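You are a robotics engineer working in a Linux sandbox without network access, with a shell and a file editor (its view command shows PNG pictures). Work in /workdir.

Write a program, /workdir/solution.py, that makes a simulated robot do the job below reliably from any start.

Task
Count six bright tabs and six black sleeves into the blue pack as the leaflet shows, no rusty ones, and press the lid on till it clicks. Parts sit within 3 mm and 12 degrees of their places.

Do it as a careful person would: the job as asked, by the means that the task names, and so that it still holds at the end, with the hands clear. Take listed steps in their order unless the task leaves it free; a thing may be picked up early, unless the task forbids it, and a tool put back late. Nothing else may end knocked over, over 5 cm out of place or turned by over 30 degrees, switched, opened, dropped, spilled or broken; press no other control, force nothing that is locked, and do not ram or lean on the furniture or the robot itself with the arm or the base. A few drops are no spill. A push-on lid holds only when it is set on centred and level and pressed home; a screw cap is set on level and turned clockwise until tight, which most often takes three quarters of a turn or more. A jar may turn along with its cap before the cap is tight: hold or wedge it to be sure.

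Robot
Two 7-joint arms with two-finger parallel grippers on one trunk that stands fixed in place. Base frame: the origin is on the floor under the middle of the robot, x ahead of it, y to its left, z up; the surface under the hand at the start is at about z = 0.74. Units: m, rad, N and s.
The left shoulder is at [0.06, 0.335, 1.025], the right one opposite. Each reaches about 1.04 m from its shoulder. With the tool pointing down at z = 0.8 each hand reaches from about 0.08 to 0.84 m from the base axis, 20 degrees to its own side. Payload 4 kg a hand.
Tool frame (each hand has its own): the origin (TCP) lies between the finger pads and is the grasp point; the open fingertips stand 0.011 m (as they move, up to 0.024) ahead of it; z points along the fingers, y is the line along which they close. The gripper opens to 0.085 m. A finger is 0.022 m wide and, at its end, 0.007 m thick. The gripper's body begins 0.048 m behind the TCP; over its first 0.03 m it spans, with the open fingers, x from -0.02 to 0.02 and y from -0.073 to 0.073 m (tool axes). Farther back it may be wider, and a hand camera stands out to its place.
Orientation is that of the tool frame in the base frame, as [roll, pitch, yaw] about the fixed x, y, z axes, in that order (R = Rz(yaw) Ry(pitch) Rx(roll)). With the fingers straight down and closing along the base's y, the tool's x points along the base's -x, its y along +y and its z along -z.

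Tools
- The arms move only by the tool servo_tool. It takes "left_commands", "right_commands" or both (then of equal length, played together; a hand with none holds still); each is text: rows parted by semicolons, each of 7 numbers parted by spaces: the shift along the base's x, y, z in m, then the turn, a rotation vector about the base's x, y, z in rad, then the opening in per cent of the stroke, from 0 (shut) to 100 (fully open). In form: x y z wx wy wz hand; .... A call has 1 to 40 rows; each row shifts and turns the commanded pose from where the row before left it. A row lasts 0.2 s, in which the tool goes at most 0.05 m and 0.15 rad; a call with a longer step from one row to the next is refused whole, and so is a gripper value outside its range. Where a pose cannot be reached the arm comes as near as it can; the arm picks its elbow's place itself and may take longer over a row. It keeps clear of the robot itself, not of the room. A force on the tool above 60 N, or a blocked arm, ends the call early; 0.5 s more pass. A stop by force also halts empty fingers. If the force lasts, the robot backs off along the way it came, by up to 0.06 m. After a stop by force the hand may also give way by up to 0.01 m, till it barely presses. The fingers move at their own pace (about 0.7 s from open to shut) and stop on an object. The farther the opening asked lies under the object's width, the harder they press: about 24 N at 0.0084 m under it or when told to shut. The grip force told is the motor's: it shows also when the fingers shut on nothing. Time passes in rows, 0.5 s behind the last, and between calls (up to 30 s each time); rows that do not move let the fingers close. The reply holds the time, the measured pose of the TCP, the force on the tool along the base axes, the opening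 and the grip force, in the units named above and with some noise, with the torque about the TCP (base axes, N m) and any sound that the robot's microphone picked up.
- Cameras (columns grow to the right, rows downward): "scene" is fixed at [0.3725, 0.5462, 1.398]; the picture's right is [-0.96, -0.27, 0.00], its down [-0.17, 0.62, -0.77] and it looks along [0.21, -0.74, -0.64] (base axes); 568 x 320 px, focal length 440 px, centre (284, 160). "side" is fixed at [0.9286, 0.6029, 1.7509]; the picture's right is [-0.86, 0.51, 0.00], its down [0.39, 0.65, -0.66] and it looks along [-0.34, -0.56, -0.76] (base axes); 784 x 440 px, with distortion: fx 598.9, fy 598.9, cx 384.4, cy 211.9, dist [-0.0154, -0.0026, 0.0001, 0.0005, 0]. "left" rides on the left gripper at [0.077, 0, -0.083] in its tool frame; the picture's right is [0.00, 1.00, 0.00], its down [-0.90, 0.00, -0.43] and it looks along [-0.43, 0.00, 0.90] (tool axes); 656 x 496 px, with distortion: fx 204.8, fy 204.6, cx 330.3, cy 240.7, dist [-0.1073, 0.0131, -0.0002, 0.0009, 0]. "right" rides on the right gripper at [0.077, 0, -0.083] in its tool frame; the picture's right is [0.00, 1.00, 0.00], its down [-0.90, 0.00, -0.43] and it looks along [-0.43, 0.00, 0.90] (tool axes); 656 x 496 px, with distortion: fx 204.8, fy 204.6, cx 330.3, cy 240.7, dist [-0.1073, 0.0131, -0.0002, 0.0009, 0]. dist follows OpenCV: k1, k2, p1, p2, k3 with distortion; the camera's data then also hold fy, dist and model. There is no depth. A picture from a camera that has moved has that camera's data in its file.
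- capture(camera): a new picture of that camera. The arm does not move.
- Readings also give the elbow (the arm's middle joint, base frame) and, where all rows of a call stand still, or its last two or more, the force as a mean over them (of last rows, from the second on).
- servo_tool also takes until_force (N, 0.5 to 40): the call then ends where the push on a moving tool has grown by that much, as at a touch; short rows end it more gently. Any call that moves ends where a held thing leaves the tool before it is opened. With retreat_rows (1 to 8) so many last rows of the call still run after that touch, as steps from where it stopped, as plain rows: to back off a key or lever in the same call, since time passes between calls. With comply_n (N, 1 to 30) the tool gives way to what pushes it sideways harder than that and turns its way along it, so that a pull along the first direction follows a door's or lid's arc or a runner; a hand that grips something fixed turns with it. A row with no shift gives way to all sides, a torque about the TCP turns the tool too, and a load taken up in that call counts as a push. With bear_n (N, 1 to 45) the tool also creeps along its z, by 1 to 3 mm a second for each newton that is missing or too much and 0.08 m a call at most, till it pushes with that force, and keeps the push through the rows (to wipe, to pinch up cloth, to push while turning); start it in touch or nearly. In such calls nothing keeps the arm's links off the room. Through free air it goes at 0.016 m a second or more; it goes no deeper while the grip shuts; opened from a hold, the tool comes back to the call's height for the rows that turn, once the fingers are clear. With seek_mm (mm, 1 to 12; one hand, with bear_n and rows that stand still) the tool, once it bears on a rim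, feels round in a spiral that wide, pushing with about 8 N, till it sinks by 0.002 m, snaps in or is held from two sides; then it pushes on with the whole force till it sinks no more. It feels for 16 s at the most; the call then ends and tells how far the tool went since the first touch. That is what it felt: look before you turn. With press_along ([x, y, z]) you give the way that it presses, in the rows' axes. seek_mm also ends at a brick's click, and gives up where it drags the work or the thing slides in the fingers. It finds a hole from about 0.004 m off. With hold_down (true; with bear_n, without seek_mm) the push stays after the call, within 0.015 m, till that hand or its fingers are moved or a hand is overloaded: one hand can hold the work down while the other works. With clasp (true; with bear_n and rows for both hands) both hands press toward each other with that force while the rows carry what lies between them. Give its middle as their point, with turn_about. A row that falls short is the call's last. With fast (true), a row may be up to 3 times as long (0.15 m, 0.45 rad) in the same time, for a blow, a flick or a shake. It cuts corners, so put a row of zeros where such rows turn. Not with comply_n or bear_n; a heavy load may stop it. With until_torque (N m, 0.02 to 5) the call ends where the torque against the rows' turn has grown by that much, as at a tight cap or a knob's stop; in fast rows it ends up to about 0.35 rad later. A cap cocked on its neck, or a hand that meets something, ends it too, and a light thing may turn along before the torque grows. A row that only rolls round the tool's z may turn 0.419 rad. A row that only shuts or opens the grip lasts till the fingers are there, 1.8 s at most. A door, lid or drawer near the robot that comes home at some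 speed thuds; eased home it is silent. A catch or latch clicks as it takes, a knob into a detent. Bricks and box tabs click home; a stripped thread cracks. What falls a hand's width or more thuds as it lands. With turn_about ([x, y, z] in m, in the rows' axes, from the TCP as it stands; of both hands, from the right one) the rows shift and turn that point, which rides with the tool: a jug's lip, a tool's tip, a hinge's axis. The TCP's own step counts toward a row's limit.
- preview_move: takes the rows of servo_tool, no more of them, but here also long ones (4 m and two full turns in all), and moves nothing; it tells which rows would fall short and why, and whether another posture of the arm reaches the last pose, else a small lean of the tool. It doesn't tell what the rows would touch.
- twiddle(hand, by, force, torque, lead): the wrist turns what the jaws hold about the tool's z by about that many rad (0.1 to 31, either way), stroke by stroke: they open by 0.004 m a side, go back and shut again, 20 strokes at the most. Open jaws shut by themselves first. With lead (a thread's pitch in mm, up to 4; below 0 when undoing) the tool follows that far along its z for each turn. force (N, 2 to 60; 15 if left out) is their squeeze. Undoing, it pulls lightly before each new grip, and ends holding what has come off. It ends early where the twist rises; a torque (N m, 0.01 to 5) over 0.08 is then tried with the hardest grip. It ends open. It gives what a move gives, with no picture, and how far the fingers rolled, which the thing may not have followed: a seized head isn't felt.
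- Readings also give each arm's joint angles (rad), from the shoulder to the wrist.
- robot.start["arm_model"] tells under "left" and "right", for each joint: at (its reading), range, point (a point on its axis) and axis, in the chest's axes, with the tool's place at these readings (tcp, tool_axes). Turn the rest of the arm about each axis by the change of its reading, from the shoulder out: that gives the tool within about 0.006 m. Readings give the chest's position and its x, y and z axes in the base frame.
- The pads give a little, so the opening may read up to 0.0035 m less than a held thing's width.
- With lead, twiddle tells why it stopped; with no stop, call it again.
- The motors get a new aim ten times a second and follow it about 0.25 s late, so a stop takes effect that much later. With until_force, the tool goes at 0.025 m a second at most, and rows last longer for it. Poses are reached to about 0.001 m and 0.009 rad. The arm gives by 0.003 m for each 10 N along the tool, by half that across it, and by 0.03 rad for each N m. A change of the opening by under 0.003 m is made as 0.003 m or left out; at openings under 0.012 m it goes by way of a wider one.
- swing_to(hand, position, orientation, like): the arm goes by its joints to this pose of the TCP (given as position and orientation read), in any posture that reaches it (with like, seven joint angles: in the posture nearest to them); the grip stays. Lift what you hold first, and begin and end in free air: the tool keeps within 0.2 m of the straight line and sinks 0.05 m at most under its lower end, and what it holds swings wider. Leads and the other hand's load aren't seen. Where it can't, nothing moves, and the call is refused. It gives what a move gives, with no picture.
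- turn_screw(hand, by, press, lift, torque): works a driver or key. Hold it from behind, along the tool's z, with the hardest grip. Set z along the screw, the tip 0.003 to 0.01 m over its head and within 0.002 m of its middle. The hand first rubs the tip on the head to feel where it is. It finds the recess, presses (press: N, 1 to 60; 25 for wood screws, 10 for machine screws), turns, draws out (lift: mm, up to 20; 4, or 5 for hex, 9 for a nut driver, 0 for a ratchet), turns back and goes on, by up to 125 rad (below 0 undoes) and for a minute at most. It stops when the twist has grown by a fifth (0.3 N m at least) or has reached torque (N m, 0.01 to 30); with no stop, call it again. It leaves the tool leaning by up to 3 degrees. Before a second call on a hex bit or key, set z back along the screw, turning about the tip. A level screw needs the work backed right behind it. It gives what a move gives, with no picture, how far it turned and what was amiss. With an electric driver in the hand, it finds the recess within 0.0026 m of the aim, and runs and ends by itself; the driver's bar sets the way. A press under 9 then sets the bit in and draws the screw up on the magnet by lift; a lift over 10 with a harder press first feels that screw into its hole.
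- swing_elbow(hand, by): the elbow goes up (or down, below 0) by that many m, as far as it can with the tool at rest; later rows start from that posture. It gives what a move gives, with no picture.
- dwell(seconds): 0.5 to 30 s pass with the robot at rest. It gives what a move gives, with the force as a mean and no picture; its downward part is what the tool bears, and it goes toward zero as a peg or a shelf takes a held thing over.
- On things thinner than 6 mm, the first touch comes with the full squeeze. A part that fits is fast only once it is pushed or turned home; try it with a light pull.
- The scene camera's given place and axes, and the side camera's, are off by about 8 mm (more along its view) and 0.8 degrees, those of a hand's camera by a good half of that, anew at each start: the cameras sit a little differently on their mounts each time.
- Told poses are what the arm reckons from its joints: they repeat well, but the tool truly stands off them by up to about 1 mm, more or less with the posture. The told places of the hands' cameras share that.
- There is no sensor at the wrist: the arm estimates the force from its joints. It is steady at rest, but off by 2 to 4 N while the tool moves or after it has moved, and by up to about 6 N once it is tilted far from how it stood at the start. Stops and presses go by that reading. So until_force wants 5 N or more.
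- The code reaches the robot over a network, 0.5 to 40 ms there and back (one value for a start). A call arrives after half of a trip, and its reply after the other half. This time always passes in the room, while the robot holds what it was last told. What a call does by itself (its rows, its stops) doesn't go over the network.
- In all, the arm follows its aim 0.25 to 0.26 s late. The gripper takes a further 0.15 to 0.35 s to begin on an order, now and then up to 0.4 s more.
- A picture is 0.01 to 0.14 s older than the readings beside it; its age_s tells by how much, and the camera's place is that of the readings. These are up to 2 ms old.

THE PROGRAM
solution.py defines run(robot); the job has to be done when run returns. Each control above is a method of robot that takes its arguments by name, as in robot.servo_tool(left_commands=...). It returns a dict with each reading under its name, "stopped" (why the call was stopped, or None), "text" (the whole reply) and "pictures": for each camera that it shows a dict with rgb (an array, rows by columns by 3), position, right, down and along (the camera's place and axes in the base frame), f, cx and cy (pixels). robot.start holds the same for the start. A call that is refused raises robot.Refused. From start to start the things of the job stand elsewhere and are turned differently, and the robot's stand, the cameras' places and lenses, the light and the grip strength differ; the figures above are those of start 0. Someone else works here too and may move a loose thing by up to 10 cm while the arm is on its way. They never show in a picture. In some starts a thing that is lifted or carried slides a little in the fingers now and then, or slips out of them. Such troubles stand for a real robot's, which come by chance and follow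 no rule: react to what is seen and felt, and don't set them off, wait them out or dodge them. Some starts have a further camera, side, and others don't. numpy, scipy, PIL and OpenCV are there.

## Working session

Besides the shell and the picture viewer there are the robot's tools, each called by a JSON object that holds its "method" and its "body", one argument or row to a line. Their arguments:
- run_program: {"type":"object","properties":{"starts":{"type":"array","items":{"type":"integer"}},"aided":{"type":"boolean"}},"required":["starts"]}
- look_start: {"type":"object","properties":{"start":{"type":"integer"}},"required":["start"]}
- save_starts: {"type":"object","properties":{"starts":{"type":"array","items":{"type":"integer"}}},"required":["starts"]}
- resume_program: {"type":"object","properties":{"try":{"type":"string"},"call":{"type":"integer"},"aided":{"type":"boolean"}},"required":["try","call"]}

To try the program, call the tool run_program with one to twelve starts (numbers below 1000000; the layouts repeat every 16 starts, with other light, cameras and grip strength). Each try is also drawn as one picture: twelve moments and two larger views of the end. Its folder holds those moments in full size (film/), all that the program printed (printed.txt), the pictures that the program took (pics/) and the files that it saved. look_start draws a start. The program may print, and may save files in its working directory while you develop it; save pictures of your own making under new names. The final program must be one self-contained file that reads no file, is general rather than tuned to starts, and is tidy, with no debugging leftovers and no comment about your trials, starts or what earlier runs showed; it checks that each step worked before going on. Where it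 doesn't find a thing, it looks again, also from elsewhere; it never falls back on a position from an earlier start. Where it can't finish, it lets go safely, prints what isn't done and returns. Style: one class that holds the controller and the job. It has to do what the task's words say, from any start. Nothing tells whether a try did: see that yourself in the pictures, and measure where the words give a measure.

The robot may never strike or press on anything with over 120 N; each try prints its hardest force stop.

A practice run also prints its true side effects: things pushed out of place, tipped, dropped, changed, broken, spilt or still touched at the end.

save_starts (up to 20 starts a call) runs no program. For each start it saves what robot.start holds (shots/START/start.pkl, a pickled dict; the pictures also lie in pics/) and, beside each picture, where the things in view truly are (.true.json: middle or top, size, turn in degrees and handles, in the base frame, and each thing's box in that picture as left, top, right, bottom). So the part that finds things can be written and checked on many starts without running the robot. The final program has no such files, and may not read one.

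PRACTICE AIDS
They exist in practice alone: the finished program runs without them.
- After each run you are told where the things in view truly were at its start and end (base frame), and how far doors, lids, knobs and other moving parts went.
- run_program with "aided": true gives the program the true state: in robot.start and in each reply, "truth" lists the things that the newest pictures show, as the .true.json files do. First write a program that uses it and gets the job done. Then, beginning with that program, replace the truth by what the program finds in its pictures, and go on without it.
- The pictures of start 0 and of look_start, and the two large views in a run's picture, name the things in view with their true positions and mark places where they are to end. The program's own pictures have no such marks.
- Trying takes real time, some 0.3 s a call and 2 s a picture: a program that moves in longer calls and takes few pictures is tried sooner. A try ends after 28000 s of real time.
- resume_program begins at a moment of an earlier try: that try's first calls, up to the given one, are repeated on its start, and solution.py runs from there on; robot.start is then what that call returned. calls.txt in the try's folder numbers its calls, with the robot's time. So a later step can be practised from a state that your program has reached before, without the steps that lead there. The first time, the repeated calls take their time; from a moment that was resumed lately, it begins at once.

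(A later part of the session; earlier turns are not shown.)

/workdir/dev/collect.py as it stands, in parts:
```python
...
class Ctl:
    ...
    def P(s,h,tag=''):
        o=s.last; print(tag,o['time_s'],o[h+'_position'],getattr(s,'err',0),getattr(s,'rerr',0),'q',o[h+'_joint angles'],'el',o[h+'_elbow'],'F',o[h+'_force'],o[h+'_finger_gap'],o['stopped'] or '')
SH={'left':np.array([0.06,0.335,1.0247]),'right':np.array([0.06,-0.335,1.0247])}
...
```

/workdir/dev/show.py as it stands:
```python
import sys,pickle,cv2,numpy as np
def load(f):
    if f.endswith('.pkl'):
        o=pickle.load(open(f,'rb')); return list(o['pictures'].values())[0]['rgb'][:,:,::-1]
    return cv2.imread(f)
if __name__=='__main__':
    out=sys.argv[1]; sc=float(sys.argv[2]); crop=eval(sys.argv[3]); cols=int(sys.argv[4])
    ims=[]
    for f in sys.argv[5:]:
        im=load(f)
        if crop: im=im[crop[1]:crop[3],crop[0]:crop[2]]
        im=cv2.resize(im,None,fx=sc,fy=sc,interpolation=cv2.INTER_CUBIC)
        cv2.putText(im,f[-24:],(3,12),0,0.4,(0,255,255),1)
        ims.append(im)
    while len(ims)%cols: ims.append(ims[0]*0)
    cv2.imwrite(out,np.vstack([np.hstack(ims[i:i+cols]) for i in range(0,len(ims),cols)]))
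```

View /workdir/dev/a.png

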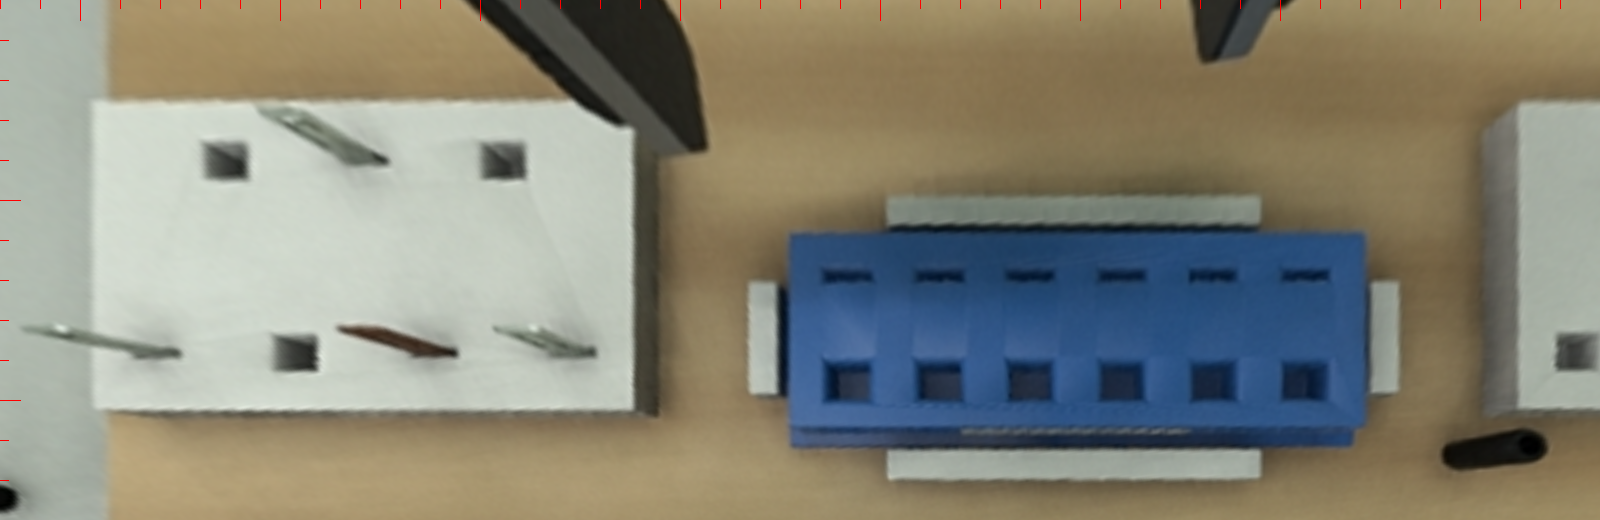

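```bash
cd /workdir; cat > dev/ba.py <<'E'
import sys,glob,pickle,cv2,numpy as np
from scipy.spatial.transform import Rotation as Rot
from scipy.optimize import least_squares
from scipy.ndimage import map_coordinates
rv=lambda w: Rot.from_rotvec(w).as_matrix()
def project(pic,C,t,P):
    d=(P-t)@C; z=np.maximum(d[...,2],1e-3); x=d[...,0]/z; y=d[...,1]/z
    k=pic['dist']; r2=x*x+y*y; g=1+k[0]*r2+k[1]*r2*r2
    return np.stack([pic['f']*(x*g+2*k[2]*x*y+k[3]*(r2+2*x*x))+pic['cx'],pic['fy']*(y*g+k[2]*(r2+2*y*y)+2*k[3]*x*y)+pic['cy']],-1)
def seg(a,b,out,n):
    s=(np.arange(n)[:,None]+0.5)/n; a=np.array(a,float); b=np.array(b,float); d=(b-a)/np.linalg.norm(b-a)
    return np.hstack([a+(b-a)*s,np.tile(d,(n,1)),np.tile(out,(n,1))])
def rect(u,v,z,a,b,nu,nv,sg=1,m=0.0):
    return np.vstack([seg([u-a+m,v+s*b,z],[u+a-m,v+s*b,z],[0,s*sg,0],nu) for s in(-1,1)]+([seg([u+s*a,v-b+m,z],[u+s*a,v+b-m,z],[s*sg,0,0],nv) for s in(-1,1)] if nv else []))
def tipz(g): return np.sqrt(0.05715**2-(g/2-0.0049)**2)-0.0323
G0=dict(ra=.0705,rb=.040,rv=-.010,rz=.760,ha=.0056,hb=.005,hv=.025,da=.075,db=.0253,dz=.762,pitch=.024,pv=-.014,pa=.006,pb=.0052,pz=.760,sv=.014,sa=.006,sb=.0014,sz=.7605,fw=.011,ft=.007,fz=0.0,fg=0.0,fz2=0.0,fg2=0.0)
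def board(G):
    L=[rect(s*.185,G['rv'],G['rz'],G['ra'],G['rb'],24,14,m=.003) for s in(-1,1)]
    for u,v in((-.221,1),(-.149,1),(-.203,-1),(.131,-1),(.239,-1),(.185,1)): L.append(rect(u,G['rv']+v*G['hv'],G['rz'],G['ha'],G['hb'],2,2,-1,.002))
    return np.vstack(L)
def pack(G):
    L=[rect(0,0,G['dz'],G['da'],G['db'],30,12,m=.002)]
    for i in range(6):
        u=(i-2.5)*G['pitch']
        L+=[rect(u,G['pv'],G['pz'],G['pa'],G['pb'],2,2,-1,.002),rect(u,G['sv'],G['sz'],G['sa'],G['sb'],3,0,-1,.002)]
    return np.vstack(L)
def fingers(G,g):
    L=[]; w=G['fw']; k=(0.085-g)/0.085; z=tipz(g)+G['fz']+k*G['fz2']; y=g/2+G['fg']+k*G['fg2']; t=G['ft']
    for s in(-1,1):
        L+=[seg([w,s*(y+.001),z],[w,s*(y+t-.001),z],[0,0,-1],6),seg([w,s*(y+t),z-.001],[w,s*(y+t),z-.007],[0,-s,0],3)]
        if g>0.03: L+=[seg([w-.002,s*y,z],[-w+.002,s*y,z],[0,s,0],8),seg([-w,s*y,z-.002],[-w,s*y,z-.025],[0,s,0],8)]
    return np.vstack(L)
def place(M,R,t): return np.hstack([M[:,:3]@R.T+t,M[:,3:6]@R.T,M[:,6:]@R.T])
def measure(pic,C,t,M,r):
    p=project(pic,C,t,M[:,:3]); T=project(pic,C,t,M[:,:3]+1e-4*M[:,3:6])-p; T/=np.linalg.norm(T,axis=1)[:,None]
    N=np.stack([-T[:,1],T[:,0]],1); o=project(pic,C,t,M[:,:3]+1e-4*M[:,6:])-p; N*=np.sign((N*o).sum(1))[:,None]
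    s=np.arange(-r-1,r+1.01,0.25)
    Q=p[:,None,None]+s[None,:,None,None]*N[:,None,None]+np.array([-1,0,1])[None,None,:,None]*T[:,None,None]
    I=cv2.remap(pic['g'],Q[...,0].reshape(len(p),-1).astype('f'),Q[...,1].reshape(len(p),-1).astype('f'),cv2.INTER_CUBIC).reshape(len(p),-1,3).mean(2)
    D=(I[:,:-6]-I[:,6:]); s=s[3:-3]
    k=np.argmax(D[:,1:-1]*np.exp(-0.5*(s[1:-1]/(r*0.8))**2),1)+1; i=np.arange(len(p))
    for _ in range(3): k=np.clip(k+(D[i,k+1]>D[i,k])-1*(D[i,k-1]>D[i,k]),1,len(s)-2)
    a,b,c=D[i,k-1],D[i,k],D[i,k+1]; off=s[k]+0.25*np.clip(0.5*(a-c)/np.minimum(a-2*b+c,-1e-6),-1,1)
    ok=(b>6)&(b>=a)&(b>=c)&(p[:,0]>8)&(p[:,0]<648)&(p[:,1]>8)&(p[:,1]<488)
    return p+off[:,None]*N,N,ok*np.minimum(b/25,1)
def load(f):
    o=pickle.load(open(f,'rb')); h=list(o['pictures'])[0]; p=o['pictures'][h]; s=o['state']
    p['g']=p['rgb'].astype('f')@np.array([.3,.59,.11],'f'); p['h']=h
    p['R']=Rot.from_euler('xyz',s[h+'_orientation']).as_matrix(); p['p']=np.array(s[h+'_position']); p['gap']=s[h+'_finger_gap']
    C=np.stack([p['right'],p['down'],p['along']],1); u,_,v=np.linalg.svd(C); p['C']=u@v; p['truth']=o.get('truth'); p['name']=f
    return p
MC=np.array([[0,-.9027,-.4303],[1,0,0],[0,-.4303,.9027]])
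MT={'left':np.array([.07747,.00087,-.08225]),'right':np.array([.07547,-.0003,-.08125])}
def occl(p,uv):
    g=p['gap']; x=np.abs(uv[:,0]-330); c=g/2/0.115*205
    return (uv[:,1]>268-(8 if g<.05 else 0))&((x>c-12)&(x<c+45+(uv[:,1]-262)*3)|(uv[:,1]>370))
if __name__=='__main__':
  from scipy.sparse import lil_matrix
  keys=list(G0); sets=[]
  for d in sys.argv[1:]:
    for h in('left','right'):
        V=[load(f) for f in sorted(glob.glob(f'{d}/cal_{h}*.pkl')+glob.glob(f'{d}/sur_{h}_[03].pkl')+glob.glob(f'{d}/rack_{h}.pkl'))]
        pk=[t for v in V for t in v['truth'] if t['name']=='blue pack'][0]; a=np.radians(pk['yaw'])
        x=np.zeros(13+6*len(V)); x[6:9]=[pk['centre'][0]-.03*np.sin(a),pk['centre'][1]+.03*np.cos(a),a]
        sets.append(dict(V=V,x=x,h=h,d=d,x0=x.copy()))
  def geom(S,x,G,i):
    v=S['V'][i]; e=x[13+6*i:19+6*i]
    C=rv(e[3:])@v['C']@rv(x[3:6]); t=v['position']+v['C']@x[:3]+e[:3]
    Rb=rv([0,0,x[8]]); tb=np.array([x[6],x[7],0])
    W=np.vstack([place(board(G),Rb,tb),place(pack(G),rv([0,0,x[8]+x[11]]),tb+Rb@[x[9],x[10]-.03,0])])
    return (C,t,W),(MC@rv(x[3:6]),MT[S['h']]+MC@x[:3],fingers(G,v['gap']))
  def meas(S,G,r):
    S['m']=[]
    for i,v in enumerate(S['V']):
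        mm=[]
        for j,(C,t,W) in enumerate(geom(S,S['x'],G,i)):
            q,N,w=measure(v,C,t,W,r)
            if j==0: w=w*~occl(v,q)
            mm.append((q,N,w))
        S['m'].append(mm)
  def res(S,x,G,sc):
    L=[]
    for i,v in enumerate(S['V']):
        for (C,t,W),(q,N,w) in zip(geom(S,x,G,i),S['m'][i]):
            e=((project(v,C,t,W[:,:3])-q)*N).sum(1); L.append(w*e/np.sqrt(1+(e/sc)**2)/0.4)
    pr=np.r_[[.005]*3,[.01]*3,[1]*3,[.001,.001,.01,1],([.0007]*3+[.0015]*3)*len(S['V'])]
    return np.concatenate(L+[(x-S['x0'])/pr])
  def jac(f,x):
    r=f(x); return r,np.stack([(f(x+1e-6*e)-r)/1e-6 for e in np.eye(len(x))],1)
  G=dict(G0)
  for S in sets:
    for r,sc in((14,8),(10,5),(6,2),(3,1),(2,.6)):
        meas(S,G,r)
        for _ in range(2):
            e,J=jac(lambda x:res(S,x,G,sc),S['x']); S['x']=S['x']-np.linalg.lstsq(J,e,rcond=None)[0]
  for it in range(4):
    g=np.array([G[k] for k in keys]); g0=np.array([G0[k] for k in keys]); pw=np.array([1e-5 if k=='rv' else .001 for k in keys])
    A=np.diag(1/pw**2); b=(g-g0)/pw**2; st=[]
    for S in sets:
        meas(S,G,2); e,J=jac(lambda x:res(S,x,G,.6),S['x']); _,Jg=jac(lambda g:res(S,S['x'],dict(zip(keys,g)),.6),g)
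        H=np.linalg.inv(J.T@J); B=J.T@Jg; A+=Jg.T@Jg-B.T@H@B; b+=Jg.T@e-B.T@H@J.T@e; st.append((H,B,J.T@e))
    dg=-np.linalg.solve(A,b); G=dict(zip(keys,g+dg))
    for S,(H,B,c) in zip(sets,st): S['x']=S['x']-H@(c+B@dg)
  print({k:round(float(v)*1000,2) for k,v in G.items()})
  np.set_printoptions(precision=1,suppress=True,linewidth=200)
  for S in sets:
    x=S['x']; print(S['d'],S['h'],'cam',x[:6]*1000,'board',(x-S['x0'])[6:12]*1000,'rms',round(np.std(res(S,x,G,.6))*.4,3)); print('    ',x[13:].reshape(-1,6)[:,:3].ravel()*1000,np.std(x[13:].reshape(-1,6)[:,3:]).round(4))
  pickle.dump((G,[(S['d'],S['h'],S['x']) for S in sets]),open('dev/ba.pkl','wb'))
  S=sets[0]; L=[]
  for i in (0,1):
    v=S['V'][i]; im=cv2.resize(v['rgb'][:,:,::-1],None,fx=3,fy=3,interpolation=cv2.INTER_CUBIC)
    for (C,t,W),(q,N,w) in zip(geom(S,S['x'],G,i),S['m'][i]):
        for a,ww in zip(project(v,C,t,W[:,:3]),w): cv2.circle(im,tuple(((a+.5)*3-.5).round().astype(int)),1,(0,0,255) if ww>0 else (0,255,255),-1)
    L.append(im[300:960,200:1800])
  cv2.imwrite('dev/a.png',np.vstack(L))
E
time python3 dev/ba.py runs/005_start0 runs/005_start9 runs/005_start11
```

```text
{'ra': 70.08, 'rb': 40.05, 'rv': -10.0, 'rz': 759.59, 'ha': 5.55, 'hb': 4.75, 'hv': 24.95, 'da': 74.05, 'db': 24.84, 'dz': 761.56, 'pitch': 23.55, 'pv': -13.09, 'pa': 5.79, 'pb': 5.04, 'pz': 761.02, 'sv': 13.98, 'sa': 6.0, 'sb': 1.31, 'sz': 761.25, 'fw': 9.51, 'ft': 8.12, 'fz': -0.94, 'fg': -0.58, 'fz2': -0.91, 'fg2': 0.67}
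runs/005_start0 left cam [  4.1   3.9  -7.8   1.9 -10.6   7.4] board [ 0.1 -0.8 -5.4 -0.1 -0.  -0. ] rms 0.166
     [-0.2  0.   0.1  0.2 -0.2  0.3  0.2 -0.2 -0.   0.3  0.4 -0.1  0.1 -0.2 -0.2  0.2  0.2  0.1 -0.2  0.3  0.4] 0.0006
runs/005_start0 right cam [-0.7  2.1  4.2 -0.5  3.7  4.8] board [ 0.1 -0.6 -4.9 -0.2 -0.1 -0.2] rms 0.163
     [-0.2  0.1 -0.   0.   0.2 -0.2  0.3 -0.2 -0.3  0.3 -0.4  0.  -0.1  0.2  0.   0.2  0.1  0.2  0.2  0.4  0.3] 0.0007
runs/005_start9 left cam [-3.2 -5.2  7.3  2.8  1.4  5.9] board [-0.6 -0.5 -2.2 -0.1 -0.1  0.1] rms 0.162
     [-0.1  0.   0.2 -0.4 -0.2  0.2  0.1  0.1  0.   0.2 -0.3 -0.1  0.3 -0.  -0.2  0.7  0.5  0.4 -0.1  0.2  0.3] 0.001
runs/005_start9 right cam [-1.7 -3.7 -0.4 -0.5 -9.3  5.6] board [-0.  -0.2 -1.7 -0.1 -0.   0.1] rms 0.164
     [ 0.3  0.1 -0.2  0.3 -0.2 -0.2  0.2  0.  -0.1  0.   0.1  0.1 -0.4 -0.3  0.2 -0.2  0.2 -0.   0.6  0.3  0. ] 0.0009
runs/005_start11 left cam [-0.5  2.5 -3.1  1.2 -1.2  1.7] board [-0.3  0.1 -1.4 -0.  -0.   0.1] rms 0.159
     [-0.  -0.   0.2 -0.4  0.2  0.2  0.1 -0.1 -0.   0.5 -0.  -0.1  0.2 -0.2 -0.3  0.2  0.2  0.2  0.1  0.4  0.2] 0.0006
runs/005_start11 right cam [ 0.6  2.  -8.1 -6.1  3.4  4.3] board [ 0.1 -0.2  0.1 -0.2 -0.  -0. ] rms 0.163
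     [-0.2  0.2 -0.2  0.1  0.1 -0.3  0.2 -0.4 -0.4  0.1 -0.1 -0.5  0.2 -0.1  0.2  0.5  0.3  0.3 -0.1  0.4  0.2] 0.0005
real	0m59.630s
user	1m7.857s
sys	0m0.304s
```

View /workdir/dev/a.png

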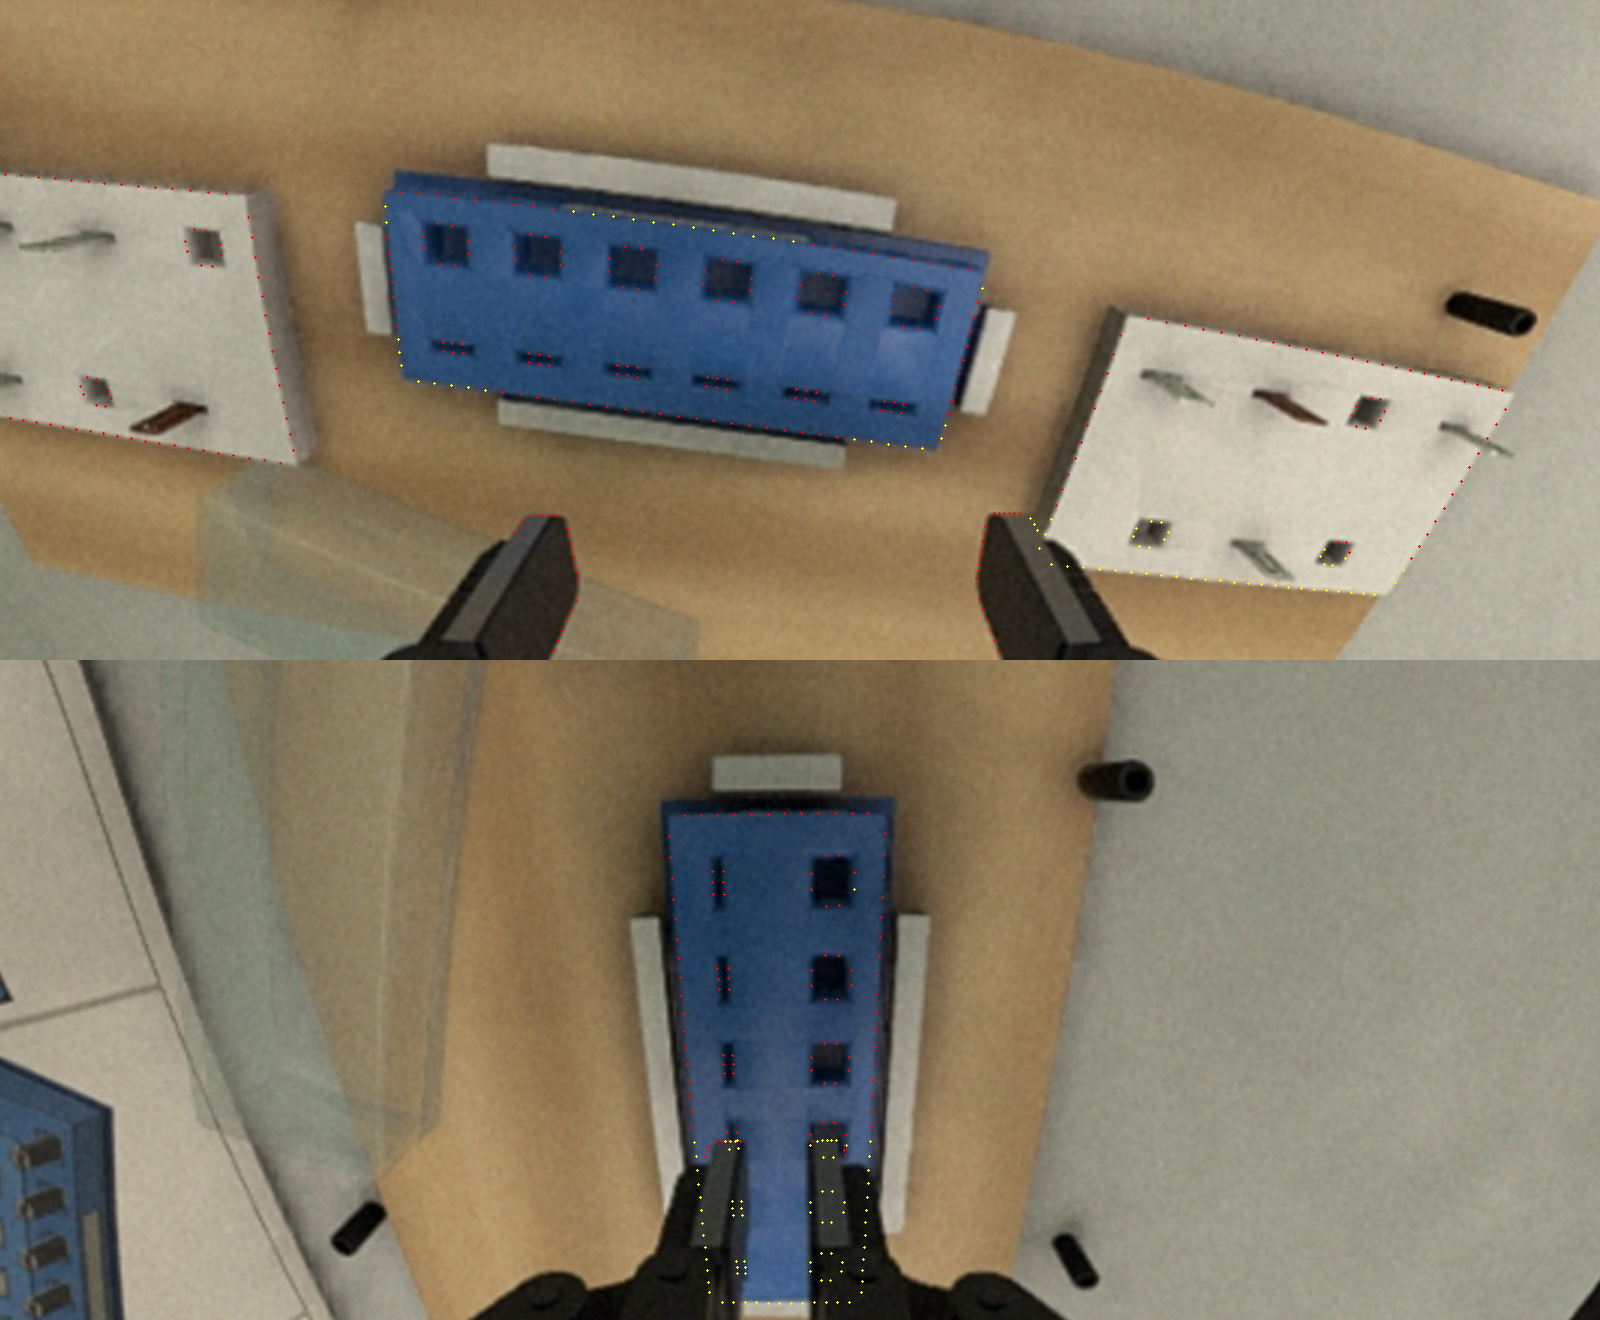

